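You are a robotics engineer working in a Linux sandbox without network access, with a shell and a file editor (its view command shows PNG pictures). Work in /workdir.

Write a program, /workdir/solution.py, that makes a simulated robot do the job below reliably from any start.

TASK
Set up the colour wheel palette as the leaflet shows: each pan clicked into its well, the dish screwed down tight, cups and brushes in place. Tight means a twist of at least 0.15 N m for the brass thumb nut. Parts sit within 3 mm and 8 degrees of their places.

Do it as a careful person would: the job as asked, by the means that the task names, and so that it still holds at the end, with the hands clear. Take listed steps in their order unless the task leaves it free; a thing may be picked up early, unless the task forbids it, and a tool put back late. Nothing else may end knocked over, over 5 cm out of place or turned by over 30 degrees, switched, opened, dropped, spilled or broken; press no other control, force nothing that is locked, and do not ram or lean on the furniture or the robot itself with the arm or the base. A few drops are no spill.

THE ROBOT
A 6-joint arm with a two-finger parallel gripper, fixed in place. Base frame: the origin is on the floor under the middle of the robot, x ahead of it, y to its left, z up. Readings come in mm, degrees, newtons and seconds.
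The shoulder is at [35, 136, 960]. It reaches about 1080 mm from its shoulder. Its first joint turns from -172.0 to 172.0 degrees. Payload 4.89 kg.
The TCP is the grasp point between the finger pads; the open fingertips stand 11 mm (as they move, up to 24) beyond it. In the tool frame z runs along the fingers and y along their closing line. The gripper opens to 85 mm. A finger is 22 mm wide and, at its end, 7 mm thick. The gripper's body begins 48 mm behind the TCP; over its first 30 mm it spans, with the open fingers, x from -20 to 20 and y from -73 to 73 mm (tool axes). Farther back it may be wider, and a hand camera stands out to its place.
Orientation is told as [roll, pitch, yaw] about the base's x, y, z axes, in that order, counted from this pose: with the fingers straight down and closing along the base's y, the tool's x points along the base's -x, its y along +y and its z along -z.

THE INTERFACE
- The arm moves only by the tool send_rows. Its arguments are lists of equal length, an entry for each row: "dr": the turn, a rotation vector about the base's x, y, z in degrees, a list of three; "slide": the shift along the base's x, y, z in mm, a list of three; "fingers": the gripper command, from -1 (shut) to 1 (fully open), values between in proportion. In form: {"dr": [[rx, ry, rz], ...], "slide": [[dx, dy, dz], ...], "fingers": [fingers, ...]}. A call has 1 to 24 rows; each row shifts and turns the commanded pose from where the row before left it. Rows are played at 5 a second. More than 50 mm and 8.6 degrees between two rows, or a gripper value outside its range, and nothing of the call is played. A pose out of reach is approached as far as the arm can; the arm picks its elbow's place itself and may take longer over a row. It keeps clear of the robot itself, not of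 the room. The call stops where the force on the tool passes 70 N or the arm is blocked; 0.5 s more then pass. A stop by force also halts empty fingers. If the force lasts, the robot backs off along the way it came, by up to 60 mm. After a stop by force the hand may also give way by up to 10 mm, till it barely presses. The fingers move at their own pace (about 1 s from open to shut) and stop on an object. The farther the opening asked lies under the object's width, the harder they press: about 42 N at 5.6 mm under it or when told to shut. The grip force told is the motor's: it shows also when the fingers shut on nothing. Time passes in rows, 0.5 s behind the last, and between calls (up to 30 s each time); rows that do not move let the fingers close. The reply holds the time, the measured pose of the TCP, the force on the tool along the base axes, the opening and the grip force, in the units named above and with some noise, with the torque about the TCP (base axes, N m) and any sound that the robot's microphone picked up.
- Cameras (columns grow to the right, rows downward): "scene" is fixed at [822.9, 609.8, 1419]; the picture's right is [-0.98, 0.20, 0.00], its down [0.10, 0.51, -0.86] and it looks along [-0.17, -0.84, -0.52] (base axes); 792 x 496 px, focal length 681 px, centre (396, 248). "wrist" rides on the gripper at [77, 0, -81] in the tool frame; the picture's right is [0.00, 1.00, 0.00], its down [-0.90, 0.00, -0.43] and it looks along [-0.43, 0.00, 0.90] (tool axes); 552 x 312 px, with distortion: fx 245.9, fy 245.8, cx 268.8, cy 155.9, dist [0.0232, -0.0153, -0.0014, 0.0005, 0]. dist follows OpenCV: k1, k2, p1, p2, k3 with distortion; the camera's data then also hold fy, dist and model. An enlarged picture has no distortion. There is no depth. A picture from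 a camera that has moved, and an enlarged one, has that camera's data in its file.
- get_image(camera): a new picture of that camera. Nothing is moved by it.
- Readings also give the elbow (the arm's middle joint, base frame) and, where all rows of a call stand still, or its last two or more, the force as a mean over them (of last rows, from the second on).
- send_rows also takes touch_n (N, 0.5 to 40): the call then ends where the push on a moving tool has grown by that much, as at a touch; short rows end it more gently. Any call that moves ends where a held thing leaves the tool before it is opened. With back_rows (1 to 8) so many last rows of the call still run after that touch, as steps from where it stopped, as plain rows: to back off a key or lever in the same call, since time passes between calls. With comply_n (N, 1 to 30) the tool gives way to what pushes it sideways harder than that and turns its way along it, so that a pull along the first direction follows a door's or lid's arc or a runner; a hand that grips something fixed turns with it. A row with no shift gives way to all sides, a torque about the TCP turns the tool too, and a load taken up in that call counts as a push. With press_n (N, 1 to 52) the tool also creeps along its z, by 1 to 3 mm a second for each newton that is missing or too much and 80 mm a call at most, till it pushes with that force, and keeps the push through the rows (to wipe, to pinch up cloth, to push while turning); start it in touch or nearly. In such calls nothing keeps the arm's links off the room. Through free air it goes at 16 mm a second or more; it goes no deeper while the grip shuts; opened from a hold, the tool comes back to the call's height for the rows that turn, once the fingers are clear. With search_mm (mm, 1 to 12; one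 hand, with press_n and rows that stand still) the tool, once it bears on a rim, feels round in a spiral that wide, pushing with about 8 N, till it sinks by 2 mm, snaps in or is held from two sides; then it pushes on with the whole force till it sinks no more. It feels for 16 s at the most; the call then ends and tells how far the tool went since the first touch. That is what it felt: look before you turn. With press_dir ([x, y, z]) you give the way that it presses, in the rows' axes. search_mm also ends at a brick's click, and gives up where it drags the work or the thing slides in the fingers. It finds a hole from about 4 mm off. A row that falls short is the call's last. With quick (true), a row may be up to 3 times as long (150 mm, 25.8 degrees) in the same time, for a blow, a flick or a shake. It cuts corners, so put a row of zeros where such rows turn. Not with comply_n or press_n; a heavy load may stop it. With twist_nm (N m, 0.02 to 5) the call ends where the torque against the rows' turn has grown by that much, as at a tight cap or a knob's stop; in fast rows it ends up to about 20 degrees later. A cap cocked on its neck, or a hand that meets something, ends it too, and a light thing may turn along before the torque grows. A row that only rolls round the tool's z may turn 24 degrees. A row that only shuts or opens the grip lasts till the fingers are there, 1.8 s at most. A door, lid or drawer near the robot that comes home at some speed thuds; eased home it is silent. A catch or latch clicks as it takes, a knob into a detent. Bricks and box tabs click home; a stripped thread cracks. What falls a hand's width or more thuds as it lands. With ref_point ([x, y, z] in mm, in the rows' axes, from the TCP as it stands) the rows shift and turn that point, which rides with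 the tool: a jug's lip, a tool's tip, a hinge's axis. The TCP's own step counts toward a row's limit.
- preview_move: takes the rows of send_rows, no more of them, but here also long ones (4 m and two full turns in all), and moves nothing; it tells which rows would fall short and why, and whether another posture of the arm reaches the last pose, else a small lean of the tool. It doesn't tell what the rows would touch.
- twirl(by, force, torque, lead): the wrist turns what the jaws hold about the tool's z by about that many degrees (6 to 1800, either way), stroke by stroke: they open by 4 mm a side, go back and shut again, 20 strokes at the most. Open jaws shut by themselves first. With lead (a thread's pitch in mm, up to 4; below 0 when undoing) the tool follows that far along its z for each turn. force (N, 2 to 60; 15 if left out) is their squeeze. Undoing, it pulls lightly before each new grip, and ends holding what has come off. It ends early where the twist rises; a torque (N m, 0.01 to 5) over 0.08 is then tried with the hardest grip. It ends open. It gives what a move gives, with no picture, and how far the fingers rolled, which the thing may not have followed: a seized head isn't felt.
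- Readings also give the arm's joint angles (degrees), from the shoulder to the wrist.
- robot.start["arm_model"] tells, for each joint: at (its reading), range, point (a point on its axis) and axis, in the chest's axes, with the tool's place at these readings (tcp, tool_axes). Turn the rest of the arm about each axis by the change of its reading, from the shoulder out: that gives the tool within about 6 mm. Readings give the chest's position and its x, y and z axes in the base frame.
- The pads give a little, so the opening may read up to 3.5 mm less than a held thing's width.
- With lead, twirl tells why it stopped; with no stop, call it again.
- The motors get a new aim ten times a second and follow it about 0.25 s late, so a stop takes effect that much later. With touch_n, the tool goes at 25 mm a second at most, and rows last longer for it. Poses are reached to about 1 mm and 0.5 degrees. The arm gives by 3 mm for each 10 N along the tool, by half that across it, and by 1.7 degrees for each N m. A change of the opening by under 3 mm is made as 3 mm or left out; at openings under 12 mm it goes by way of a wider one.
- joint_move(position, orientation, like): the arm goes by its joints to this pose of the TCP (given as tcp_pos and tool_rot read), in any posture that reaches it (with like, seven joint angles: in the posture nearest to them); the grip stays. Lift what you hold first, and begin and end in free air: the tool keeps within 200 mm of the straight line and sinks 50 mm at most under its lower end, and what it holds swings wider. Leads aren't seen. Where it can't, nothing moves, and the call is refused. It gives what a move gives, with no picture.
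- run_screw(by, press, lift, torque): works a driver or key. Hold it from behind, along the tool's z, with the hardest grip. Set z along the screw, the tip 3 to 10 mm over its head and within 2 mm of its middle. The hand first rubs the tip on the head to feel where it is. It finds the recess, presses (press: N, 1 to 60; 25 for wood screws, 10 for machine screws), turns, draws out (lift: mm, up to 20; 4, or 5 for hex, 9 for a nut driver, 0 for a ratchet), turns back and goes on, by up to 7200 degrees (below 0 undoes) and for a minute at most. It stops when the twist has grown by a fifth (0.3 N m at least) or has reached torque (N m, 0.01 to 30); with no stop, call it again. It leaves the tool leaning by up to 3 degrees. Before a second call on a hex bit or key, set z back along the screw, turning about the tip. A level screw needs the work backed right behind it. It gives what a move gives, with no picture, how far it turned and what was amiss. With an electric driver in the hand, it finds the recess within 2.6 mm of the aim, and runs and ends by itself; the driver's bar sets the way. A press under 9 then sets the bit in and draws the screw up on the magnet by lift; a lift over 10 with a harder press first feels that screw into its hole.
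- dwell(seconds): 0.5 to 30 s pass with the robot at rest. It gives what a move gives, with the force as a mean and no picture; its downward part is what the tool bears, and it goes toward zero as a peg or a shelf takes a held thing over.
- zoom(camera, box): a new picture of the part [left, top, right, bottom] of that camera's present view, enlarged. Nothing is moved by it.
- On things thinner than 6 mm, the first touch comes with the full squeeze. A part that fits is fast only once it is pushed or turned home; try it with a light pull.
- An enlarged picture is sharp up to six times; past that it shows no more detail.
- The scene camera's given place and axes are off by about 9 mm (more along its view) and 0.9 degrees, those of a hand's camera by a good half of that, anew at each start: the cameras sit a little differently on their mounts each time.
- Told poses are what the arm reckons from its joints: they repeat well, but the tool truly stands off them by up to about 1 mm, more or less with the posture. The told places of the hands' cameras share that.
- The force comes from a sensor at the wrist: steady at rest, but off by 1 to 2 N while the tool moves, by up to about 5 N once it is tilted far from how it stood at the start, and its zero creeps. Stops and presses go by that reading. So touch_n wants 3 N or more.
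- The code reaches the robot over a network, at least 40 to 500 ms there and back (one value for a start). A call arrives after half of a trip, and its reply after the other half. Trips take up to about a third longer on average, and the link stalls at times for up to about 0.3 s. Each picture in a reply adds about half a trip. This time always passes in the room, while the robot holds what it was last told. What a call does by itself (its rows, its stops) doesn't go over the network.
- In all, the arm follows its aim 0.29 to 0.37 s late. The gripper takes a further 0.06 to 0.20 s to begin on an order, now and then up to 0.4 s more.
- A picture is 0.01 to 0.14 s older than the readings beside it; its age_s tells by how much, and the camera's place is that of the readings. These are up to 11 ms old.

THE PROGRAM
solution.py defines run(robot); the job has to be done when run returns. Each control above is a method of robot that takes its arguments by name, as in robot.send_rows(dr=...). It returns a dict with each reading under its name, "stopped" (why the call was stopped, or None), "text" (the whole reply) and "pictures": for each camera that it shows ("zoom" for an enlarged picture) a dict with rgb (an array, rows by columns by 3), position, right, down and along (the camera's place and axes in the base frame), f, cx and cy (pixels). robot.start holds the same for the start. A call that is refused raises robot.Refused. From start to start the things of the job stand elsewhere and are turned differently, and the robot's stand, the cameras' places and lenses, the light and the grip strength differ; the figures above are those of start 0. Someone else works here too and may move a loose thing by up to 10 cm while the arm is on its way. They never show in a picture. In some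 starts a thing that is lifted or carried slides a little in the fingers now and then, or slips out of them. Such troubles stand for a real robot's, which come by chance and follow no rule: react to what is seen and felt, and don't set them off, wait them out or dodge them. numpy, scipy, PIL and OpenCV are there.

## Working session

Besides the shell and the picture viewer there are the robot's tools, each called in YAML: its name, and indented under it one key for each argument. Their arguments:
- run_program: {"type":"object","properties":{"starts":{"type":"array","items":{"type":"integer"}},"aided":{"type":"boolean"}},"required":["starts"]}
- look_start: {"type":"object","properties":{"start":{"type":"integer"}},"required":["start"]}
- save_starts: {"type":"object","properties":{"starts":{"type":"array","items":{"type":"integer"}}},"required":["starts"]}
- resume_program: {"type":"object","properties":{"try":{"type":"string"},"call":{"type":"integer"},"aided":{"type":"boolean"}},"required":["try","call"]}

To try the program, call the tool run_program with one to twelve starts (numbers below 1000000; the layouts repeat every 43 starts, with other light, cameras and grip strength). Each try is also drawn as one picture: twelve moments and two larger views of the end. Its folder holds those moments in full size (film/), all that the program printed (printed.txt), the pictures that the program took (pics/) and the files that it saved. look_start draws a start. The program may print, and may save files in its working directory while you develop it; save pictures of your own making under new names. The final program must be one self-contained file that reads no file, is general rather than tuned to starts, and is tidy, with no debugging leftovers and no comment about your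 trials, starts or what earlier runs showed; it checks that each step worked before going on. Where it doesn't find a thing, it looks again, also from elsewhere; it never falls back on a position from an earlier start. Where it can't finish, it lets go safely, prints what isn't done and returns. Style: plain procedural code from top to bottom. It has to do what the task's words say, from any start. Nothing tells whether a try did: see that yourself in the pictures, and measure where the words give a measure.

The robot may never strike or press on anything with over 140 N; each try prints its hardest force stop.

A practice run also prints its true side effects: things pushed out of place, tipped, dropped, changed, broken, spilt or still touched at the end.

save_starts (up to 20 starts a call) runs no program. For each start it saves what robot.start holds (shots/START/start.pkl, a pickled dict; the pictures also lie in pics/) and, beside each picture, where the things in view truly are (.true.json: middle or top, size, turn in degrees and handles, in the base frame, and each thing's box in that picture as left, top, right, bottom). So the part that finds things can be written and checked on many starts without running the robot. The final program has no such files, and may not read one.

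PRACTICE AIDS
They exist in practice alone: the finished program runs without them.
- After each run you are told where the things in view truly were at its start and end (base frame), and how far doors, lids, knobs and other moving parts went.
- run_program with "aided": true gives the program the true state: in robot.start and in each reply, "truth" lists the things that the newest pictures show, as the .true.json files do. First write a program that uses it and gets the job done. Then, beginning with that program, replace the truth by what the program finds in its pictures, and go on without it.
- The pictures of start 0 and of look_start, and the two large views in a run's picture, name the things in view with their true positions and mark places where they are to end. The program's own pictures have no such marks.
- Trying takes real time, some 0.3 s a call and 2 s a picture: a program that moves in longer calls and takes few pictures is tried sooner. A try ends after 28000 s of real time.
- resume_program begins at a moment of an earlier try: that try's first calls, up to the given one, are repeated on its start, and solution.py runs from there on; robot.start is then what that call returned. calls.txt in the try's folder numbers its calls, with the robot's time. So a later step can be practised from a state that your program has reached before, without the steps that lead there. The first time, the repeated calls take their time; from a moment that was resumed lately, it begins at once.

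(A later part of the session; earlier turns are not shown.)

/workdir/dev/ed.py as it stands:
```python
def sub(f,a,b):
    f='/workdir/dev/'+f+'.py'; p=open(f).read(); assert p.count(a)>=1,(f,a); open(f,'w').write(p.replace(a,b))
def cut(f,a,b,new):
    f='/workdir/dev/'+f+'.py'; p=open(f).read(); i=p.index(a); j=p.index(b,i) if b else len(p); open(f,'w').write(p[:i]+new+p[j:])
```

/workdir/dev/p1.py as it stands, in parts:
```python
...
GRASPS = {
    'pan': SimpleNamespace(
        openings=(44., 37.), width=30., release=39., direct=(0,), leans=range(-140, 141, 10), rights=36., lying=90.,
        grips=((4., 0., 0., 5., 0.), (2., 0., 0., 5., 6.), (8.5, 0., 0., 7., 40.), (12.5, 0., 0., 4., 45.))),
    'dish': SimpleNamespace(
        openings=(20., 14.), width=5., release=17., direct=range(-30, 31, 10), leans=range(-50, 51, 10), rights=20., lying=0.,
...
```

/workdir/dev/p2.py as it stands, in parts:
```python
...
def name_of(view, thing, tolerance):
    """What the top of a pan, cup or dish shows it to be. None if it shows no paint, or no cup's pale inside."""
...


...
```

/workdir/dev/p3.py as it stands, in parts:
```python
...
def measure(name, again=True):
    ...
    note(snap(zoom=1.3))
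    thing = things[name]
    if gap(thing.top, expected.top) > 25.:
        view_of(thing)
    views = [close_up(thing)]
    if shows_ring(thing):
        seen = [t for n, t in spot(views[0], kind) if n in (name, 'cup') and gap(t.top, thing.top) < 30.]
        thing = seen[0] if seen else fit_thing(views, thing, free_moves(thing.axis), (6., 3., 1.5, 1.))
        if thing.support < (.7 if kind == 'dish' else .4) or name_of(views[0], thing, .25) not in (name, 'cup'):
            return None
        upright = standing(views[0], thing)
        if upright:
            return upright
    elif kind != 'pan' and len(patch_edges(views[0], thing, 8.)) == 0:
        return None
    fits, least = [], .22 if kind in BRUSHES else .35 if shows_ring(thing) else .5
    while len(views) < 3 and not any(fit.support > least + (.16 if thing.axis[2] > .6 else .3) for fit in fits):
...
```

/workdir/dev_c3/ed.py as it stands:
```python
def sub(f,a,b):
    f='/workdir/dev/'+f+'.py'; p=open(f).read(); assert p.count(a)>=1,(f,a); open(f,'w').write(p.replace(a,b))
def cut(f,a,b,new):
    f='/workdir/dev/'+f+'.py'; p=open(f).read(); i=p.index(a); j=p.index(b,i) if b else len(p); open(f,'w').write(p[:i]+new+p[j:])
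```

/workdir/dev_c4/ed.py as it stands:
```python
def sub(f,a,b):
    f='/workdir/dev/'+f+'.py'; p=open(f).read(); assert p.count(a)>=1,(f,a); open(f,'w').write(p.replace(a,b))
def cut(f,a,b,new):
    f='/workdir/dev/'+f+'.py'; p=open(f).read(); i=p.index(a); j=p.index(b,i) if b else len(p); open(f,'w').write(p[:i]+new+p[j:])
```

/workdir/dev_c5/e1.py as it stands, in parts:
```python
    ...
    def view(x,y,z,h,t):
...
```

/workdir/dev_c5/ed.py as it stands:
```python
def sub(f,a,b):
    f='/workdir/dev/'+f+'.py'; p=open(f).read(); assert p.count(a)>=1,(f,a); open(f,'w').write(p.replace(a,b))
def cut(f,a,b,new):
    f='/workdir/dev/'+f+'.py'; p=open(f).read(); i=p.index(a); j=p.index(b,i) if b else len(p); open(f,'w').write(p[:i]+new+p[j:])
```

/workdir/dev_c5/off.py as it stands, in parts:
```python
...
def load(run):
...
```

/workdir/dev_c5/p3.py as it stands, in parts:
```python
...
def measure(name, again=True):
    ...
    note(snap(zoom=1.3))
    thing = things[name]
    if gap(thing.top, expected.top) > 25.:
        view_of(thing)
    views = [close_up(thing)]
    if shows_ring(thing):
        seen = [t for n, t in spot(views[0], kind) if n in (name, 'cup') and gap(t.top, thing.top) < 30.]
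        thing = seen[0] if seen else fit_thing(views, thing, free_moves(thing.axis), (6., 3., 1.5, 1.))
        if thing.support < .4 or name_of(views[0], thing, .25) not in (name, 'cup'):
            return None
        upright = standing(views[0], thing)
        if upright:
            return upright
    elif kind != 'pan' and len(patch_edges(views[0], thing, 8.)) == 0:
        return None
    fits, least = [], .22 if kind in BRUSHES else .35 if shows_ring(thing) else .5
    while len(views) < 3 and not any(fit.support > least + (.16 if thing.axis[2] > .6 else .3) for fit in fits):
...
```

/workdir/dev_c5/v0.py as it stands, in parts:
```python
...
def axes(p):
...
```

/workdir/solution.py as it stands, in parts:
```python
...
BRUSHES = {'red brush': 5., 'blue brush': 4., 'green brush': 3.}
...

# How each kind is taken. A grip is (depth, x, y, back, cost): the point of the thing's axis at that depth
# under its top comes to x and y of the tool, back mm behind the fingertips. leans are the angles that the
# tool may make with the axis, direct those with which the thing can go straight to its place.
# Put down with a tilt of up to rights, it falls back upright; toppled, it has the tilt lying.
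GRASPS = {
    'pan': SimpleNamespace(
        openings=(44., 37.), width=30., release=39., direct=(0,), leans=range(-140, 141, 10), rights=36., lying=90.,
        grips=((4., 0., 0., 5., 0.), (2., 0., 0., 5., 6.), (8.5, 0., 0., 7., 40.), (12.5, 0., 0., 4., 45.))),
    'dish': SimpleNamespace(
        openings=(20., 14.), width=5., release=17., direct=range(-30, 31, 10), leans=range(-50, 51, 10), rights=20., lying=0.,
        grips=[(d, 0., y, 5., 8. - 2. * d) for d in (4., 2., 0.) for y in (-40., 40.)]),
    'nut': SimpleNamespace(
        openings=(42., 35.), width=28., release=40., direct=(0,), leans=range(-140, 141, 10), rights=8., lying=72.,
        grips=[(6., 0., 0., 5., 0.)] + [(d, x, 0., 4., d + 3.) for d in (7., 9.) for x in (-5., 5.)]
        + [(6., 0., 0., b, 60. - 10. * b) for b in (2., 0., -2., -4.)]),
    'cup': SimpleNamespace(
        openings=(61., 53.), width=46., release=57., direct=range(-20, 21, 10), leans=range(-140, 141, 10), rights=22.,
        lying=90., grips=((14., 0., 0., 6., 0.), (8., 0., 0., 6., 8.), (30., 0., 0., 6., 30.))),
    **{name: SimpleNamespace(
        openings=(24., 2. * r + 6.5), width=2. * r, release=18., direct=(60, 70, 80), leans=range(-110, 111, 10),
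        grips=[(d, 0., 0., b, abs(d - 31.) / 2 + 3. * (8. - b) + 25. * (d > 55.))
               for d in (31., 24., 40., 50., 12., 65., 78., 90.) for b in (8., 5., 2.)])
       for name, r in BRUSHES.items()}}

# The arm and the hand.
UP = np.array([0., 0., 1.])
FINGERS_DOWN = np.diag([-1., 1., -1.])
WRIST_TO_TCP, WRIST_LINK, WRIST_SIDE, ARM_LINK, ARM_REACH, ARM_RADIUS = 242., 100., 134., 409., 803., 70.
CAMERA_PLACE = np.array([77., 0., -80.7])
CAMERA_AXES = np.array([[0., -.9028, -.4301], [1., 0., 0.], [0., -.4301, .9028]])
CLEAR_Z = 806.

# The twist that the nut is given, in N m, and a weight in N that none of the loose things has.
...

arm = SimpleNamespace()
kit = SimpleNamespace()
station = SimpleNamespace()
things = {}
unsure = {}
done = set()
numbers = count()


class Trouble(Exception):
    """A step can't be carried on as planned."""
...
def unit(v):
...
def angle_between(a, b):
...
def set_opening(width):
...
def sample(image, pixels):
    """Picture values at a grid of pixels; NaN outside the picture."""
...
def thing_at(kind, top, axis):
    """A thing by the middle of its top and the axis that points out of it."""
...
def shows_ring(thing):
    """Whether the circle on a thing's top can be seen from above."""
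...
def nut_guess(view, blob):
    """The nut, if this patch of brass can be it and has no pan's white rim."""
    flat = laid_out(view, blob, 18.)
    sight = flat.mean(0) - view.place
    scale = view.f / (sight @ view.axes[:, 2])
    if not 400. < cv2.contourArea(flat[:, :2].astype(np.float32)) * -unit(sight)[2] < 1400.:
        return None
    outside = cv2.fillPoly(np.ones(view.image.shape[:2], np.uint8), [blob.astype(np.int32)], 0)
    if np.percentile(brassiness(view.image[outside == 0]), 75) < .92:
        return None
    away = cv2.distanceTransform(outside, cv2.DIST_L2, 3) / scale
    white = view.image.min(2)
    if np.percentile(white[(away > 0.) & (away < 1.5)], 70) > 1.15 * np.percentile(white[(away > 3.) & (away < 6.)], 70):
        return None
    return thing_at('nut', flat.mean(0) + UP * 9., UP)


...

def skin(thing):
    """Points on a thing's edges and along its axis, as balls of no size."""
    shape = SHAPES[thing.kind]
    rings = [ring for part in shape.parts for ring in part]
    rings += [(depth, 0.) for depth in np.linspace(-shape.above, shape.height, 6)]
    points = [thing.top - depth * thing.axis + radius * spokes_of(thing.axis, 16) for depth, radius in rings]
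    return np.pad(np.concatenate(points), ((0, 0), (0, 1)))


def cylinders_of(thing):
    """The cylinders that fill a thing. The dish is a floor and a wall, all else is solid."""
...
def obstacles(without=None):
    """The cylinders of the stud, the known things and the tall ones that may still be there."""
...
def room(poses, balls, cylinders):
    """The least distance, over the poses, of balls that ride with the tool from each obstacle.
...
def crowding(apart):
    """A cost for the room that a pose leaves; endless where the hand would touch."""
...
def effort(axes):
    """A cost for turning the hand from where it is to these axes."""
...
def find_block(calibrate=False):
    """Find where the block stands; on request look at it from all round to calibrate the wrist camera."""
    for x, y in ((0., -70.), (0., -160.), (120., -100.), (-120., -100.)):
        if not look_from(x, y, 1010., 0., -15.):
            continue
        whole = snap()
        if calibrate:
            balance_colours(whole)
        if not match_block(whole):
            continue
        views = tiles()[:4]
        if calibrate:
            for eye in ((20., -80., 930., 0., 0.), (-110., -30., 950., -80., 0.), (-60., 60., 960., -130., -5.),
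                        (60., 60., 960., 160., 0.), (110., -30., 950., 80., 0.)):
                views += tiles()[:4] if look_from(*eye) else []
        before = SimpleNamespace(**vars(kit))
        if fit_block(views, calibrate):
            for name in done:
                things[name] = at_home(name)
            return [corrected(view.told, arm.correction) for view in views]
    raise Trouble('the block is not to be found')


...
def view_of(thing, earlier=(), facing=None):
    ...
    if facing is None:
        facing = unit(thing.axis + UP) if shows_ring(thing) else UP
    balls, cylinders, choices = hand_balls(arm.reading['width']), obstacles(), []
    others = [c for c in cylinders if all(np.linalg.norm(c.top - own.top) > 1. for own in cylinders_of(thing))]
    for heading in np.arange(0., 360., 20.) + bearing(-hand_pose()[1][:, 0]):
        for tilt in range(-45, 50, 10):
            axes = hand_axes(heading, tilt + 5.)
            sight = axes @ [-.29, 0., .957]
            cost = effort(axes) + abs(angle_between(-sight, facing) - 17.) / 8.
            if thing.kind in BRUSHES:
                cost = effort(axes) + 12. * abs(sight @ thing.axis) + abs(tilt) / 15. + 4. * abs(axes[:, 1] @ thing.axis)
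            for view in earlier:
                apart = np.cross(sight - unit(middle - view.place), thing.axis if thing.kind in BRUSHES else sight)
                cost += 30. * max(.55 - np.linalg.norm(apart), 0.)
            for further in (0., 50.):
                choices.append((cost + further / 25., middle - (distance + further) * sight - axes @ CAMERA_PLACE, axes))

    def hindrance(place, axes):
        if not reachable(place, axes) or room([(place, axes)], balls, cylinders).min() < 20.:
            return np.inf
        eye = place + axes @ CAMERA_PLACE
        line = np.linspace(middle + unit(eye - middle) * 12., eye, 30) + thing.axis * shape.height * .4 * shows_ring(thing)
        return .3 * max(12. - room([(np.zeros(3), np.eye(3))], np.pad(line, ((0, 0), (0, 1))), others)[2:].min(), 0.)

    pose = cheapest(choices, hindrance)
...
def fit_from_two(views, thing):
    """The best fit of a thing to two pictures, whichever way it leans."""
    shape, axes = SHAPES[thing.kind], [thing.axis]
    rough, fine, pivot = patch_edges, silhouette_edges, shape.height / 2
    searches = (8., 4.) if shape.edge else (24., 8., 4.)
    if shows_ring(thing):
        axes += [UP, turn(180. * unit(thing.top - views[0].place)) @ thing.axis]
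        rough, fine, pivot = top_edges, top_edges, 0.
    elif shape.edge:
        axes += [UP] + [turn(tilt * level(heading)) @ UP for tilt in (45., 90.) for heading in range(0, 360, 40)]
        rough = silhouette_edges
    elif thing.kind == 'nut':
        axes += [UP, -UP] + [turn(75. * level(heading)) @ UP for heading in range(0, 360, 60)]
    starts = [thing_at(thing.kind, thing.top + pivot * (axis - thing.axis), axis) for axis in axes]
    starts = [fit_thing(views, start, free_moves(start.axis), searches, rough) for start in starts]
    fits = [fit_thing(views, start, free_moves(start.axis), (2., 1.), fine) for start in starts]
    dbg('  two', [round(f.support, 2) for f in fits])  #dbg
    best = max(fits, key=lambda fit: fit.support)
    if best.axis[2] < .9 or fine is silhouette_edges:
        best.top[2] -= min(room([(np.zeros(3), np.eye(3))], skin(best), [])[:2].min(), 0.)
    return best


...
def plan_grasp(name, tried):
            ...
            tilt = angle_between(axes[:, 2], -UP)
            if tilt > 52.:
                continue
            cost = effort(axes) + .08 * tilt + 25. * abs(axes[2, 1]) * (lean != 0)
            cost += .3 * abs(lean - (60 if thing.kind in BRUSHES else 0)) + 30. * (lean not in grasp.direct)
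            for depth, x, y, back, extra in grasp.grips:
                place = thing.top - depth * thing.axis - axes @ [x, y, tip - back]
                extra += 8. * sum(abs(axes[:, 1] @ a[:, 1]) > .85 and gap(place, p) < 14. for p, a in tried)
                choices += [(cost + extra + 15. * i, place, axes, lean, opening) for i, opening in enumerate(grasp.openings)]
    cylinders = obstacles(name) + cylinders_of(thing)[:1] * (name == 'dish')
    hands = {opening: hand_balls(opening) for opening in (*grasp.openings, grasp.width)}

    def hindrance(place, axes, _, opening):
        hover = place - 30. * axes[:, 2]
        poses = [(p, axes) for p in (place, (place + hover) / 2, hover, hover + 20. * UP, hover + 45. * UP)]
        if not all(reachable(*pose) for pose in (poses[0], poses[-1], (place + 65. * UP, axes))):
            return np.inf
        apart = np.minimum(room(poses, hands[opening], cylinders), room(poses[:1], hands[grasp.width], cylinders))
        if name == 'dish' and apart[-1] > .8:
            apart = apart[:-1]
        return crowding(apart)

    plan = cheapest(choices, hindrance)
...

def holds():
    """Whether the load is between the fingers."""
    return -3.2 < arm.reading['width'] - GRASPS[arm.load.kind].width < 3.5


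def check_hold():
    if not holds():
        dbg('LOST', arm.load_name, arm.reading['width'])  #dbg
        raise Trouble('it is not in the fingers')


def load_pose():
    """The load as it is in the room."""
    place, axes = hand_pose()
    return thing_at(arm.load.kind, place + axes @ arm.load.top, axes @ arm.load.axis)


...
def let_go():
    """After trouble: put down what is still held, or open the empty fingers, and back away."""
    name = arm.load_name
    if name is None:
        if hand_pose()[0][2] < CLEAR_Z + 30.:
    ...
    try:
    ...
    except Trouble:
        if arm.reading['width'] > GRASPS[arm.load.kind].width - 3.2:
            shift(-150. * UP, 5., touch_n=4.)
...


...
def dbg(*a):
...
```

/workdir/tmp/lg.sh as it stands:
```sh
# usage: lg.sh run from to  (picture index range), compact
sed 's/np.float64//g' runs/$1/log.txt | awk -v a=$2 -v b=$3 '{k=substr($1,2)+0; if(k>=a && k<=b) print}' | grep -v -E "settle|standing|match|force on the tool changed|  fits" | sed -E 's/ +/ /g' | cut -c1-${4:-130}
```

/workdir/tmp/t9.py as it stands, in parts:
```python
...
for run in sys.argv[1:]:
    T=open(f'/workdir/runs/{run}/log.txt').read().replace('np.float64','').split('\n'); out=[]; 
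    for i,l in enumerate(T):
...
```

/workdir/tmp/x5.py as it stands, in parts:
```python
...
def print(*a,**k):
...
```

run_program:
  starts: [6,10,11,18]

```text
start 6: the program ran to its end; ended at 674 s after 434 calls; force stops 0; side effects: dish knob is still touched; picture: runs/027_start6/film.png
truly, at the start (base frame, mm): palette block middle [697.0, -428.0, 774.0], turned -135.0 degrees; mixing dish middle [554.0, -735.0, 759.0], turned -164.0 degrees; water cup middle [506.0, -513.0, 771.0], turned -135.0 degrees; water cup middle [589.0, -607.0, 771.0], turned -175.0 degrees; short red brush middle [435.0, -639.0, 767.0], turned -135.0 degrees; short blue brush middle [487.0, -583.0, 766.0], turned -135.0 degrees; short green brush middle [458.0, -608.0, 764.0], turned -135.0 degrees; round yellow pan middle [808.0, -202.0, 757.0], turned 79.0 degrees; round orange pan middle [885.0, -165.0, 757.0], turned -114.0 degrees; round red pan middle [974.0, -308.0, 757.0], turned 11.0 degrees; round pink pan middle [1069.0, -267.0, 754.0], turned 37.0 degrees; round purple pan middle [921.0, -345.0, 757.0], turned 138.0 degrees; round blue pan middle [621.0, -306.0, 754.0], turned 163.0 degrees; round teal pan middle [819.0, -280.0, 757.0], turned -135.0 degrees; round green pan middle [938.0, -204.0, 757.0], turned -10.0 degrees; round beige pan middle [626.0, -185.0, 748.0], turned -94.0 degrees
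truly, at the end (base frame, mm): palette block middle [696.0, -428.0, 774.0], turned -135.0 degrees; mixing dish middle [724.0, -401.0, 787.0], turned -165.0 degrees; water cup middle [506.0, -513.0, 771.0], turned -135.0 degrees; water cup middle [589.0, -607.0, 771.0], turned -175.0 degrees; short red brush middle [435.0, -639.0, 767.0], turned -135.0 degrees; short blue brush middle [487.0, -583.0, 766.0], turned -135.0 degrees; short green brush middle [458.0, -608.0, 764.0], turned -135.0 degrees; round yellow pan middle [808.0, -202.0, 757.0], turned 79.0 degrees; round orange pan middle [885.0, -165.0, 757.0], turned -114.0 degrees; round red pan middle [974.0, -308.0, 757.0], turned 11.0 degrees; round pink pan middle [1069.0, -267.0, 754.0], turned 37.0 degrees; round purple pan middle [921.0, -345.0, 757.0], turned 138.0 degrees; round blue pan middle [620.0, -306.0, 754.0], turned 163.0 degrees; round teal pan middle [819.0, -280.0, 757.0], turned -135.0 degrees; round green pan middle [938.0, -204.0, 757.0], turned -10.0 degrees; round beige pan middle [626.0, -185.0, 748.0], turned -94.0 degrees
debug abort
real 566 pics 209
SUMMARY done 1 78 nut: lost x3; 128 nut: the hand has no way to it; 134 nut: lost x8

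start 10: the program ran to its end; ended at 332 s after 252 calls; force stops 0; side effects: dish knob is still touched; picture: runs/027_start10/film.png
truly, at the start (base frame, mm): palette block middle [645.0, 290.0, 774.0], turned -90.0 degrees; mixing dish middle [815.0, -63.0, 757.0], turned -51.0 degrees; water cup middle [570.0, 95.0, 771.0], turned -90.0 degrees; water cup middle [720.0, 103.0, 771.0], turned -139.0 degrees; short red brush middle [609.0, -44.0, 767.0], turned -90.0 degrees; short blue brush middle [606.0, 32.0, 766.0], turned -90.0 degrees; short green brush middle [603.0, -6.0, 764.0], turned -90.0 degrees; round yellow pan middle [393.0, 372.0, 748.0], turned -94.0 degrees; round orange pan middle [638.0, 658.0, 757.0], turned 39.0 degrees; round red pan middle [719.0, 666.0, 755.0], turned -27.0 degrees; round pink pan middle [787.0, 649.0, 757.0], turned -62.0 degrees; round purple pan middle [800.0, 185.0, 757.0], turned 54.0 degrees; round blue pan middle [678.0, 582.0, 757.0], turned -156.0 degrees; round teal pan middle [627.0, 481.0, 757.0], turned -90.0 degrees; round green pan middle [450.0, 521.0, 748.0], turned 101.0 degrees; round beige pan middle [537.0, 495.0, 757.0], turned 7.0 degrees
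truly, at the end (base frame, mm): palette block middle [645.0, 290.0, 774.0], turned -90.0 degrees; mixing dish middle [646.0, 331.0, 787.0], turned -58.0 degrees; water cup middle [570.0, 95.0, 771.0], turned -90.0 degrees; water cup middle [720.0, 103.0, 771.0], turned -139.0 degrees; short red brush middle [609.0, -44.0, 767.0], turned -90.0 degrees; short blue brush middle [606.0, 32.0, 766.0], turned -90.0 degrees; short green brush middle [603.0, -6.0, 764.0], turned -90.0 degrees; round yellow pan middle [393.0, 372.0, 748.0], turned -94.0 degrees; round orange pan middle [638.0, 658.0, 757.0], turned 39.0 degrees; round red pan middle [719.0, 666.0, 755.0], turned -27.0 degrees; round pink pan middle [787.0, 649.0, 757.0], turned -62.0 degrees; round blue pan middle [678.0, 582.0, 757.0], turned -156.0 degrees; round teal pan middle [627.0, 481.0, 757.0], turned -90.0 degrees; round green pan middle [450.0, 521.0, 748.0], turned 101.0 degrees; round beige pan middle [537.0, 495.0, 757.0], turned 7.0 degrees; round brown pan middle [450.0, 289.0, 748.0], turned 146.0 degrees
debug abort
real 281 pics 134
SUMMARY done 1 71 dish: lost; 88 nut: lost x3

start 11: the program ran to its end; ended at 300 s after 229 calls; force stops 0; side effects: dish knob is still touched; picture: runs/027_start11/film.png
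truly, at the start (base frame, mm): palette block middle [645.0, 290.0, 774.0], turned -90.0 degrees; mixing dish middle [788.0, -87.0, 758.0], turned -114.0 degrees; water cup middle [570.0, 95.0, 771.0], turned -90.0 degrees; water cup middle [662.0, 88.0, 771.0], turned 28.0 degrees; short red brush middle [609.0, -44.0, 767.0], turned -90.0 degrees; short blue brush middle [606.0, 32.0, 766.0], turned -90.0 degrees; short green brush middle [603.0, -6.0, 764.0], turned -90.0 degrees; round yellow pan middle [463.0, 215.0, 748.0], turned -146.0 degrees; round orange pan middle [463.0, 495.0, 748.0], turned -108.0 degrees; round red pan middle [792.0, 657.0, 757.0], turned -109.0 degrees; round pink pan middle [776.0, 537.0, 757.0], turned -72.0 degrees; round purple pan middle [779.0, 421.0, 757.0], turned -24.0 degrees; round blue pan middle [566.0, 527.0, 757.0], turned 164.0 degrees; round teal pan middle [693.0, 471.0, 757.0], turned -134.0 degrees; round green pan middle [644.0, 640.0, 757.0], turned -100.0 degrees; round beige pan middle [666.0, 545.0, 757.0], turned -66.0 degrees
truly, at the end (base frame, mm): palette block middle [645.0, 290.0, 774.0], turned -90.0 degrees; mixing dish middle [646.0, 330.0, 787.0], turned -115.0 degrees; water cup middle [570.0, 95.0, 771.0], turned -90.0 degrees; water cup middle [662.0, 88.0, 771.0], turned 28.0 degrees; short red brush middle [609.0, -44.0, 767.0], turned -90.0 degrees; short blue brush middle [606.0, 32.0, 766.0], turned -90.0 degrees; short green brush middle [603.0, -6.0, 764.0], turned -90.0 degrees; round yellow pan middle [463.0, 215.0, 748.0], turned -146.0 degrees; round orange pan middle [463.0, 495.0, 748.0], turned -108.0 degrees; round red pan middle [792.0, 657.0, 757.0], turned -109.0 degrees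; round pink pan middle [776.0, 537.0, 757.0], turned -72.0 degrees; round purple pan middle [779.0, 421.0, 757.0], turned -24.0 degrees; round blue pan middle [566.0, 527.0, 757.0], turned 164.0 degrees; round teal pan middle [693.0, 471.0, 757.0], turned -134.0 degrees; round green pan middle [644.0, 640.0, 757.0], turned -101.0 degrees; round beige pan middle [666.0, 545.0, 757.0], turned -66.0 degrees
debug abort
real 264 pics 125
SUMMARY done 1 78 nut: lost x3

start 18: the program ran to its end; ended at 584 s after 336 calls; force stops 0; side effects: dish knob is still touched; picture: runs/027_start18/film.png
truly, at the start (base frame, mm): palette block middle [653.0, 222.0, 774.0], turned -90.0 degrees; mixing dish middle [767.0, -110.0, 759.0], turned 24.0 degrees; water cup middle [577.0, 28.0, 771.0], turned -90.0 degrees; water cup middle [657.0, 27.0, 771.0], turned -90.0 degrees; short red brush middle [617.0, -112.0, 767.0], turned -90.0 degrees; short blue brush middle [614.0, -36.0, 766.0], turned -90.0 degrees; short green brush middle [611.0, -74.0, 764.0], turned -90.0 degrees; round yellow pan middle [452.0, 318.0, 748.0], turned 144.0 degrees; round orange pan middle [622.0, 490.0, 757.0], turned -91.0 degrees; round red pan middle [743.0, 537.0, 757.0], turned 54.0 degrees; round pink pan middle [811.0, 548.0, 757.0], turned 176.0 degrees; round purple pan middle [798.0, 175.0, 757.0], turned 120.0 degrees; round blue pan middle [392.0, 424.0, 748.0], turned 23.0 degrees; round teal pan middle [730.0, 427.0, 757.0], turned 100.0 degrees; round green pan middle [441.0, 373.0, 748.0], turned 176.0 degrees; round beige pan middle [408.0, 579.0, 748.0], turned 82.0 degrees
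truly, at the end (base frame, mm): palette block middle [653.0, 222.0, 774.0], turned -90.0 degrees; mixing dish middle [652.0, 262.0, 787.0], turned 24.0 degrees; water cup middle [577.0, 28.0, 771.0], turned -90.0 degrees; short red brush middle [617.0, -112.0, 767.0], turned -90.0 degrees; short green brush middle [611.0, -74.0, 764.0], turned -90.0 degrees; round yellow pan middle [452.0, 318.0, 748.0], turned 144.0 degrees; round orange pan middle [622.0, 490.0, 757.0], turned -91.0 degrees; round red pan middle [743.0, 537.0, 757.0], turned 54.0 degrees; round pink pan middle [811.0, 548.0, 757.0], turned 176.0 degrees; round purple pan middle [798.0, 175.0, 757.0], turned 120.0 degrees; round blue pan middle [392.0, 424.0, 748.0], turned 23.0 degrees; round teal pan middle [730.0, 427.0, 757.0], turned 100.0 degrees; round green pan middle [441.0, 373.0, 748.0], turned 176.0 degrees; round beige pan middle [408.0, 579.0, 748.0], turned 82.0 degrees; round brown pan middle [569.0, 434.0, 757.0], turned 127.0 degrees; round grey pan middle [790.0, 402.0, 757.0], turned -78.0 degrees
debug abort
real 459 pics 173
SUMMARY done 1 78 nut: lost x2; 107 nut: the hand has no way to it; 112 nut: lost x3
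```

```bash
cd /workdir && python3 - <<'E'
import sys; sys.path.insert(0,'/workdir/dev')
from ed import *
sub('p3','''        if thing.support < (.7 if kind == 'dish' else .4) or name_of(''','''        if thing.support < .4 or name_of(''')
E
for s in 6 18; do sh tmp/lg.sh 027_start$s 100 300 110 | grep -v -E "two|still|block|weight|STOP|TROUBLE|note" | uniq | head -48; echo; done
```

```text
[100 198] pick nut lean 70 tilt 5 at [-45. 19. 822.] open 42.0 depth -3
[101 213] LOST nut 24.5
[103 218] not there nut
[114 237] inspect nut [-14.6 14. 797.4] tilt 74 sup 0.85
[114 237] pick nut lean 70 tilt 15 at [-21. 12. 819.] open 42.0 depth -2
[116 256] aside nut [ 88. -178. 780.] tilt 0
[122 277] inspect nut [ 93.6 -177.4 756.8] tilt 72 sup 0.9
[122 277] pick nut lean 20 tilt 52 at [ 102. -176. 767.] open 42.0 depth -12
[124 294] aside nut [ 134. -301. 779.] tilt 20
[128 315] inspect nut [ 141.6 -299.3 767.1] tilt 1 sup 0.85
[133 335] inspect nut [ 141.4 -299. 767. ] tilt 0 sup 0.95
[133 335] pick nut lean 0 tilt 0 at [ 141. -299. 780.] open 42.0 depth -13
[134 350] DROP nut [-30. -1. 841.]
[134 354] LOST nut 0.0
[140 371] inspect nut [ -7. -6.7 797. ] tilt 73 sup 0.81
[146 376] pick nut lean -90 tilt 17 at [-20. -4. 820.] open 42.0 depth 6
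[147 392] LOST nut 0.0
[153 407] inspect nut [ -6.3 -5.4 797.2] tilt 73 sup 0.89
[153 407] pick nut lean -80 tilt 7 at [-15. -4. 821.] open 42.0 depth 2
[154 423] LOST nut 0.0
[160 439] inspect nut [ -7.9 -3.9 797.8] tilt 72 sup 0.88
[160 439] pick nut lean -80 tilt 8 at [-17. -2. 821.] open 42.0 depth 2
[161 454] LOST nut 0.0
[167 470] inspect nut [ -8.1 -2.8 797.9] tilt 72 sup 0.88
[167 470] pick nut lean -80 tilt 8 at [-17. -1. 821.] open 42.0 depth 2
[168 485] LOST nut 0.0
[174 502] inspect nut [ -8.2 -1.7 796.6] tilt 75 sup 0.87
[174 502] pick nut lean -80 tilt 5 at [-16. 0. 823.] open 42.0 depth 1
[175 517] LOST nut 24.5
[181 532] inspect nut [ -7.6 -1.4 796.6] tilt 74 sup 0.85
[181 532] pick nut lean -80 tilt 6 at [-16. 0. 822.] open 42.0 depth 1
[182 545] LOST nut 24.7
[188 560] inspect nut [ -7.6 -1. 796.4] tilt 74 sup 0.89
[188 560] pick nut lean -80 tilt 6 at [-16. 1. 822.] open 42.0 depth 1
[189 575] LOST nut 24.5
[195 591] inspect nut [ -7.8 -0.3 797.6] tilt 72 sup 0.87
[195 591] pick nut lean -120 tilt 48 at [-31. 2. 811.] open 35.0 depth 18
[197 610] aside nut [ 69. -180. 771.] tilt 50
[203 631] inspect nut [ 93.8 -179.7 756.2] tilt 75 sup 0.91
[203 631] pick nut lean -30 tilt 45 at [ 101. -180. 768.] open 42.0 depth -10
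[205 649] aside nut [ 31. -300. 778.] tilt 30
[208 663] inspect nut [ 42.1 -299.3 767.2] tilt 1 sup 0.93
[208 663] pick nut lean 0 tilt 1 at [ 42. -299. 780.] open 42.0 depth -13
[209 674] RECOVERED

[101 230] inspect nut [-58.2 -16.7 793.5] tilt 97 sup 0.89
[110 248] inspect nut [-58.4 -16.9 794.2] tilt 95 sup 0.87
[110 248] pick nut lean 90 tilt 5 at [-55. -19. 822.] open 42.0 depth 6
[112 270] aside nut [ 2. -182. 782.] tilt 20
[112 273] LOST nut 0.0
[115 284] not there nut
[126 311] inspect nut [ -40.2 -186.1 740.4] tilt 178 sup 0.86
[126 311] pick nut lean 130 tilt 51 at [ -52. -183. 766.] open 42.0 depth 25
[128 332] aside nut [-109. -297. 767.] tilt 35
[135 367] inspect nut [-134. -305.5 753.4] tilt 91 sup 0.88
[135 367] pick nut lean 40 tilt 51 at [-142. -308. 765.] open 42.0 depth -8
[137 390] aside nut [-268. -297. 775.] tilt 40
[141 413] inspect nut [-280.8 -300.3 767.2] tilt 2 sup 0.91
[141 413] pick nut lean 0 tilt 2 at [-281. -300. 780.] open 42.0 depth -13
[142 428] LOST nut 24.1
[149 452] inspect nut [-311. -307.9 753.9] tilt 87 sup 0.79
[149 452] pick nut lean -40 tilt 47 at [-319. -309. 766.] open 42.0 depth -8
[151 473] aside nut [-228. -177. 775.] tilt 40
[154 489] inspect nut [-245.9 -181.5 767. ] tilt 0 sup 0.96
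[154 489] pick nut lean 0 tilt 0 at [-246. -182. 780.] open 42.0 depth -13
[155 506] DROP nut [-19. -24. 843.]
[155 509] LOST nut 0.0
[161 527] inspect nut [-32.3 -7.5 803.8] tilt 55 sup 0.9
[167 534] pick nut lean 10 tilt 45 at [-37. -1. 813.] open 42.0 depth -12
[169 553] aside nut [ 3. -183. 779.] tilt 10
[172 570] inspect nut [ 0.9 -179.6 767. ] tilt 0 sup 0.95
[172 570] pick nut lean 0 tilt 0 at [ 1. -180. 780.] open 42.0 depth -13
[173 584] RECOVERED
```

```bash
cd /workdir && cat > tmp/t23.py <<'E'
exec(open('/workdir/dev/off.py').read())
from collections import defaultdict
W=defaultdict(list)
for run in sorted(glob.glob('/workdir/runs/02[1567]_*')):
    for l in pickle.load(open(run+'/log.pkl','rb')):
        if l['load'] is not None: W[l['load'].kind].append(round(l['r']['width']-GRASPS[l['load'].kind].width,1))
for k,v in W.items(): print(k,len(v),np.percentile(v,[0,2,10,50,90,100]))
E
python3 tmp/t23.py; grep -h -B3 -A1 "LOST nut 24" runs/027_start{6,18}/log.txt | sed 's/np.float64//g; s/  */ /g' | cut -c1-130 | grep -v TROUBLE
```

```text
pan 253 [-0.6 -0.6 -0.5 -0.1  0.1  0.1]
dish 27 [0.   0.   0.06 0.6  1.1  1.1 ]
nut 56 [-3.2  -2.09 -1.   -0.4  -0.3  -0.2 ]
cup 34 [-1.4 -1.4 -0.9 -0.4  0.1  0.1]
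red brush 21 [-0.1 -0.1 -0.1  0.   0.1  0.1]
blue brush 24 [-0.4   -0.262 -0.1    0.     0.     0.1  ]
green brush 18 [-0.1 -0.1 -0.1  0.1  0.1  0.1]
[100 198] pick nut lean 70 tilt 5 at [-45. 19. 822.] open 42.0 depth -3
[101 206] still [-0.9 -1.5 0.5] 0.95
[101 212] weight 0.7
[101 213] LOST nut 24.5
[101 213] LOST nut 24.5
[103 218] not there nut
--
[174 502] pick nut lean -80 tilt 5 at [-16. 0. 823.] open 42.0 depth 1
[175 510] still [0.1 0.5 0.1] 0.93
[175 516] weight 1.3
[175 517] LOST nut 24.5
[175 517] LOST nut 24.5
[178 525] two [0.48, 0.48, 0.42, 0.84, 0.22, 0.32, 0.32, 0.36, 0.84]
--
[181 532] inspect nut [ -7.6 -1.4 796.6] tilt 74 sup 0.85
[181 532] pick nut lean -80 tilt 6 at [-16. 0. 822.] open 42.0 depth 1
[182 540] still [0.3 0.5 0.2] 0.92
[182 545] LOST nut 24.7
[182 545] LOST nut 24.7
[185 553] two [0.46, 0.46, 0.36, 0.83, 0.22, 0.36, 0.34, 0.37, 0.86]
--
[188 560] pick nut lean -80 tilt 6 at [-16. 1. 822.] open 42.0 depth 1
[189 568] still [0.2 0.6 0.2] 0.91
[189 574] weight 1.4
[189 575] LOST nut 24.5
[189 575] LOST nut 24.5
[192 584] two [0.33, 0.33, 0.62, 0.87, 0.43, 0.44, 0.44, 0.35, 0.87]
--
[141 413] pick nut lean 0 tilt 2 at [-281. -300. 780.] open 42.0 depth -13
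[142 420] still [-0.6 -0.5 -0.3] 0.93
[142 426] weight 1.5
[142 428] LOST nut 24.1
[142 428] LOST nut 24.1
[145 437] two [0.57, 0.57, 0.53, 0.37, 0.47, 0.37, 0.91, 0.91, 0.49]
```

```bash
cd /workdir && python3 - <<'E'
import sys; sys.path.insert(0,'/workdir/dev')
from ed import *
cut('p4','def holds():','def load_pose','''def check_hold():
    """Make sure that the load is between the fingers; their pads give a little."""
    width = GRASPS[arm.load.kind].width
    if not max(width - 4.2, width / 2) < arm.reading['width'] < width + 3.5:
        dbg('LOST', arm.load_name, arm.reading['width'])  #dbg
        raise Trouble('it is not in the fingers')


''')
sub('p4',"        if arm.reading['width'] > GRASPS[arm.load.kind].width - 3.2:","        if set_opening(0.) > GRASPS[arm.load.kind].width / 2:")
sub('p3',"        before = SimpleNamespace(**vars(kit))\n","")
E
cat > final.sh <<'E'
cd /workdir; cat dev/p[0-9].py | grep -v '#dbg$' > solution.py; python3 -m pyflakes solution.py; awk 'length>120{print FILENAME": "NR": "length}' solution.py; python3 -m pycodestyle --max-line-length=120 solution.py 2>/dev/null | head; grep -n -i "dbg\|debug" solution.py; wc -l solution.py
E
sh final.sh; awk 'length>120{print NR": "$0}' solution.py; python3 -c "import pyflakes; print(pyflakes.__version__)"; grep -n "holds()" dev/*.py
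```

```text
solution.py: 67: 126
solution.py: 629: 131
solution.py: 785: 121
solution.py: 1071: 121
solution.py: 1097: 121
solution.py: 1102: 121
solution.py: 1108: 123
solution.py: 1245: 121
solution.py: 1262: 125
1695 solution.py
67:         openings=(20., 14.), width=5., release=17., direct=range(-30, 31, 10), leans=range(-50, 51, 10), rights=20., lying=0.,
629:     strip = np.mean([sample(view.image, points[:, None] + scale * (step * tangents[:, None] + normals[:, None] * offsets[:, None]))
785:     if np.percentile(white[(away > 0.) & (away < 1.5)], 70) > 1.15 * np.percentile(white[(away > 3.) & (away < 6.)], 70):
1071:     eyes += [(x, y, h) for y in (-280., -40., 150.) for x, h in ((-420., -60.), (-380., 90.), (400., -90.), (200., 70.))]
1097:                 cost = effort(axes) + 12. * abs(sight @ thing.axis) + abs(tilt) / 15. + 4. * abs(axes[:, 1] @ thing.axis)
1102:                 choices.append((cost + further / 25., middle - (distance + further) * sight - axes @ CAMERA_PLACE, axes))
1108:         line = np.linspace(middle + unit(eye - middle) * 12., eye, 30) + thing.axis * shape.height * .4 * shows_ring(thing)
1245:     """The best tool pose for taking a thing, unlike those tried, with its lean from the thing's axis and its opening."""
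1262:                 choices += [(cost + extra + 15. * i, place, axes, lean, opening) for i, opening in enumerate(grasp.openings)]
python3.13: No module named pyflakes
Traceback (most recent call last):
  File "<string>", line 1, in <module>
    import pyflakes; print(pyflakes.__version__)
    ^^^^^^^^^^^^^^^
ModuleNotFoundError: No module named 'pyflakes'
```

```bash
cd /workdir && python3 - <<'E'
import sys; sys.path.insert(0,'/workdir/dev')
from ed import *
cut('p1','GRASPS = {','# The arm and the hand.','''GRASPS = {
    'pan': SimpleNamespace(
        width=30., openings=(44., 37.), release=39., rights=36., lying=90.,
        leans=range(-140, 141, 10), direct=(0,),
        grips=[(4., 0., 0., 5., 0.), (2., 0., 0., 5., 6.), (8.5, 0., 0., 7., 40.), (12.5, 0., 0., 4., 45.)]),
    'dish': SimpleNamespace(
        width=5., openings=(20., 14.), release=17., rights=20., lying=0.,
        leans=range(-50, 51, 10), direct=range(-30, 31, 10),
        grips=[(d, 0., y, 5., 8. - 2. * d) for d in (4., 2., 0.) for y in (-40., 40.)]),
    'nut': SimpleNamespace(
        width=28., openings=(42., 35.), release=40., rights=8., lying=72.,
        leans=range(-140, 141, 10), direct=(0,),
        grips=[(6., 0., 0., 5., 0.), *[(d, x, 0., 4., d + 3.) for d in (7., 9.) for x in (-5., 5.)],
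               *[(6., 0., 0., b, 60. - 10. * b) for b in (2., 0., -2., -4.)]]),
    'cup': SimpleNamespace(
        width=46., openings=(61., 53.), release=57., rights=22., lying=90.,
        leans=range(-140, 141, 10), direct=range(-20, 21, 10),
        grips=[(14., 0., 0., 6., 0.), (8., 0., 0., 6., 8.), (30., 0., 0., 6., 30.)]),
    **{name: SimpleNamespace(
        width=2. * r, openings=(24., 2. * r + 6.5), release=18.,
        leans=range(-110, 111, 10), direct=(60, 70, 80),
        grips=[(d, 0., 0., b, abs(d - 31.) / 2 + 3. * (8. - b) + 25. * (d > 55.))
               for d in (31., 24., 40., 50., 12., 65., 78., 90.) for b in (8., 5., 2.)])
       for name, r in BRUSHES.items()}}

''')
sub('p1','''# How each kind is taken. A grip is (depth, x, y, back, cost): the point of the thing's axis at that depth
# under its top comes to x and y of the tool, back mm behind the fingertips. leans are the angles that the
# tool may make with the axis, direct those with which the thing can go straight to its place.
# Put down with a tilt of up to rights, it falls back upright; toppled, it has the tilt lying.
''','''# How each kind is taken:
#   width, openings, release: the fingers' gap when holding it, coming to it and letting it go
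#   rights, lying: the tilt from which it falls back upright, and its tilt when toppled
#   leans, direct: the angles that the tool may make with its axis, and those fit for setting it in
#   grips: (depth, x, y, back, cost), where the point of its axis at that depth under its top
#          comes to x and y of the tool, back mm behind the fingertips
''')
sub('p1','''arm = SimpleNamespace()
kit = SimpleNamespace()
station = SimpleNamespace()
things = {}
unsure = {}
done = set()
numbers = count()
''','''arm = SimpleNamespace()      # the robot, its last reading, its camera's calibration and its load
kit = SimpleNamespace()      # the frame of the block, which is loose and may get shifted
station = SimpleNamespace()  # the frame of the table, board, rack and leaflet: the block's at first sight
things = {}                  # where each thing was last seen, by name
unsure = {}                  # tall things that weren't found again, and are still kept clear of
done = set()                 # the names of the things that were seen to be in their places
numbers = count()            # for telling apart the cups that have no name yet
''')
sub('p2','''    strip = np.mean([sample(view.image, points[:, None] + scale * (step * tangents[:, None] + normals[:, None] * offsets[:, None]))
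                     for step in (-.5, 0., .5)], 0)
''','''    lines = points[:, None] + scale * normals[:, None] * offsets[:, None]
    strip = np.mean([sample(view.image, lines + scale * step * tangents[:, None]) for step in (-.5, 0., .5)], 0)
''')
sub('p2','''    white = view.image.min(2)
    if np.percentile(white[(away > 0.) & (away < 1.5)], 70) > 1.15 * np.percentile(white[(away > 3.) & (away < 6.)], 70):
        return None
    return thing_at('nut', flat.mean(0) + UP * 9., UP)
''','''    rim, beyond = (np.percentile(view.image.min(2)[(away > a) & (away < b)], 70) for a, b in ((0., 1.5), (3., 6.)))
    return None if rim > 1.15 * beyond else thing_at('nut', flat.mean(0) + UP * 9., UP)
''')
sub('p3','''    eyes += [(x, y, h) for y in (-280., -40., 150.) for x, h in ((-420., -60.), (-380., 90.), (400., -90.), (200., 70.))]''',
'''    eyes += [(x, y, h) for y in (-280., -40., 150.)
             for x, h in ((-420., -60.), (-380., 90.), (400., -90.), (200., 70.))]''')
sub('p3','''            cost = effort(axes) + abs(angle_between(-sight, facing) - 17.) / 8.
            if thing.kind in BRUSHES:
                cost = effort(axes) + 12. * abs(sight @ thing.axis) + abs(tilt) / 15. + 4. * abs(axes[:, 1] @ thing.axis)
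''','''            cost = effort(axes)
            if thing.kind in BRUSHES:
                cost += 12. * abs(sight @ thing.axis) + abs(tilt) / 15. + 4. * abs(axes[:, 1] @ thing.axis)
            else:
                cost += abs(angle_between(-sight, facing) - 17.) / 8.
''')
sub('p3','''            for further in (0., 50.):
                choices.append((cost + further / 25., middle - (distance + further) * sight - axes @ CAMERA_PLACE, axes))
''','''            place = middle - distance * sight - axes @ CAMERA_PLACE
            choices += [(cost + further / 25., place - further * sight, axes) for further in (0., 50.)]
''')
sub('p3','''        line = np.linspace(middle + unit(eye - middle) * 12., eye, 30) + thing.axis * shape.height * .4 * shows_ring(thing)
        return .3 * max(12. - room([(np.zeros(3), np.eye(3))], np.pad(line, ((0, 0), (0, 1))), others)[2:].min(), 0.)
''','''        line = np.linspace(middle + unit(eye - middle) * 12., eye, 30)
        line += thing.axis * shape.height * .4 * shows_ring(thing)
        return .3 * max(12. - room(UNMOVED, as_balls(line), others)[2:].min(), 0.)
''')
sub('p3','''room([(np.zeros(3), np.eye(3))], skin(best), [])''','''room(UNMOVED, skin(best), [])''')
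sub('p3','''def skin(thing):
    """Points on a thing's edges and along its axis, as balls of no size."""''','''def as_balls(points):
    return np.pad(points, ((0, 0), (0, 1)))


def skin(thing):
    """Points on a thing's edges and along its axis, as balls of no size."""''')
sub('p3','''    return np.pad(np.concatenate(points), ((0, 0), (0, 1)))''','''    return as_balls(np.concatenate(points))''')
sub('p1','''FINGERS_DOWN = np.diag([-1., 1., -1.])
''','''UNMOVED = [(np.zeros(3), np.eye(3))]
FINGERS_DOWN = np.diag([-1., 1., -1.])
''')
sub('p4','''    """The best tool pose for taking a thing, unlike those tried, with its lean from the thing's axis and its opening."""''','''    """The best way to take a thing, unlike those tried: the tool's place, axes, lean and opening."""''')
sub('p4','''                choices += [(cost + extra + 15. * i, place, axes, lean, opening) for i, opening in enumerate(grasp.openings)]''','''                choices += [(cost + extra + 15. * i, place, axes, lean, opening)
                            for i, opening in enumerate(grasp.openings)]''')
sub('p4','''    cylinders = obstacles(name) + cylinders_of(thing)[:1] * (name == 'dish')
''','''    own_floor = cylinders_of(thing)[:1] if name == 'dish' else []
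    cylinders = obstacles(name) + own_floor
''')
sub('p4','''        if name == 'dish' and apart[-1] > .8:
            apart = apart[:-1]
        return crowding(apart)
''','''        return crowding(apart[:-1] if own_floor and apart[-1] > .8 else apart)
''')
sub('p1','''CLEAR_Z = 806.
''','''
# Carried things and the hand pass above this height.
CLEAR_Z = 806.
''')
E
cat > tmp/lint.py <<'E'
import ast,builtins,sys
src=open('/workdir/solution.py').read(); T=ast.parse(src)
top=set()
for n in T.body:
    if isinstance(n,(ast.FunctionDef,ast.ClassDef)): top.add(n.name)
    elif isinstance(n,(ast.Import,ast.ImportFrom)): top|={a.asname or a.name for a in n.names}
    elif isinstance(n,ast.Assign): top|={x.id for t in n.targets for x in ast.walk(t) if isinstance(x,ast.Name)}
loads={x.id for x in ast.walk(T) if isinstance(x,ast.Name) and isinstance(x.ctx,ast.Load)}
print('unused top:',top-loads-{'run'})
for f in T.body:
    if isinstance(f,ast.FunctionDef):
        st={x.id for x in ast.walk(f) if isinstance(x,ast.Name) and isinstance(x.ctx,ast.Store)}|{x.arg for x in ast.walk(f) if isinstance(x,ast.arg)}|{x.name for x in ast.walk(f) if isinstance(x,(ast.FunctionDef,ast.ExceptHandler)) and x is not f and x.name}
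        ld={x.id for x in ast.walk(f) if isinstance(x,ast.Name) and isinstance(x.ctx,ast.Load)}
        if st-ld-{'_'}: print(f.name,'unused',st-ld-{'_'})
        if ld-st-top-set(dir(builtins)): print(f.name,'UNDEFINED',ld-st-top-set(dir(builtins)))
        if st&top: print(f.name,'shadows',st&top)
print('no doc:',[f.name for f in T.body if isinstance(f,ast.FunctionDef) and not ast.get_docstring(f)])
E
sed -i 's/python3 -m pyflakes solution.py;/python3 tmp\/lint.py;/' final.sh; sh final.sh
```

```text
unused top: {'linear_sum_assignment'}
outline_edges shadows {'across'}
ellipses shadows {'across'}
brush_guess shadows {'across'}
clear_the_way unused {'trouble'}
no doc: ['unit', 'angle_between', 'wrap', 'bearing', 'from_kit', 'to_kit', 'hand_pose', 'reachable', 'move', 'set_opening', 'project', 'rays', 'station_plan', 'block_plan', 'kind_of', 'middle_of', 'spokes_of', 'top_misses', 'within', 'as_balls', 'at_home', 'close_up', 'run']
1711 solution.py
```

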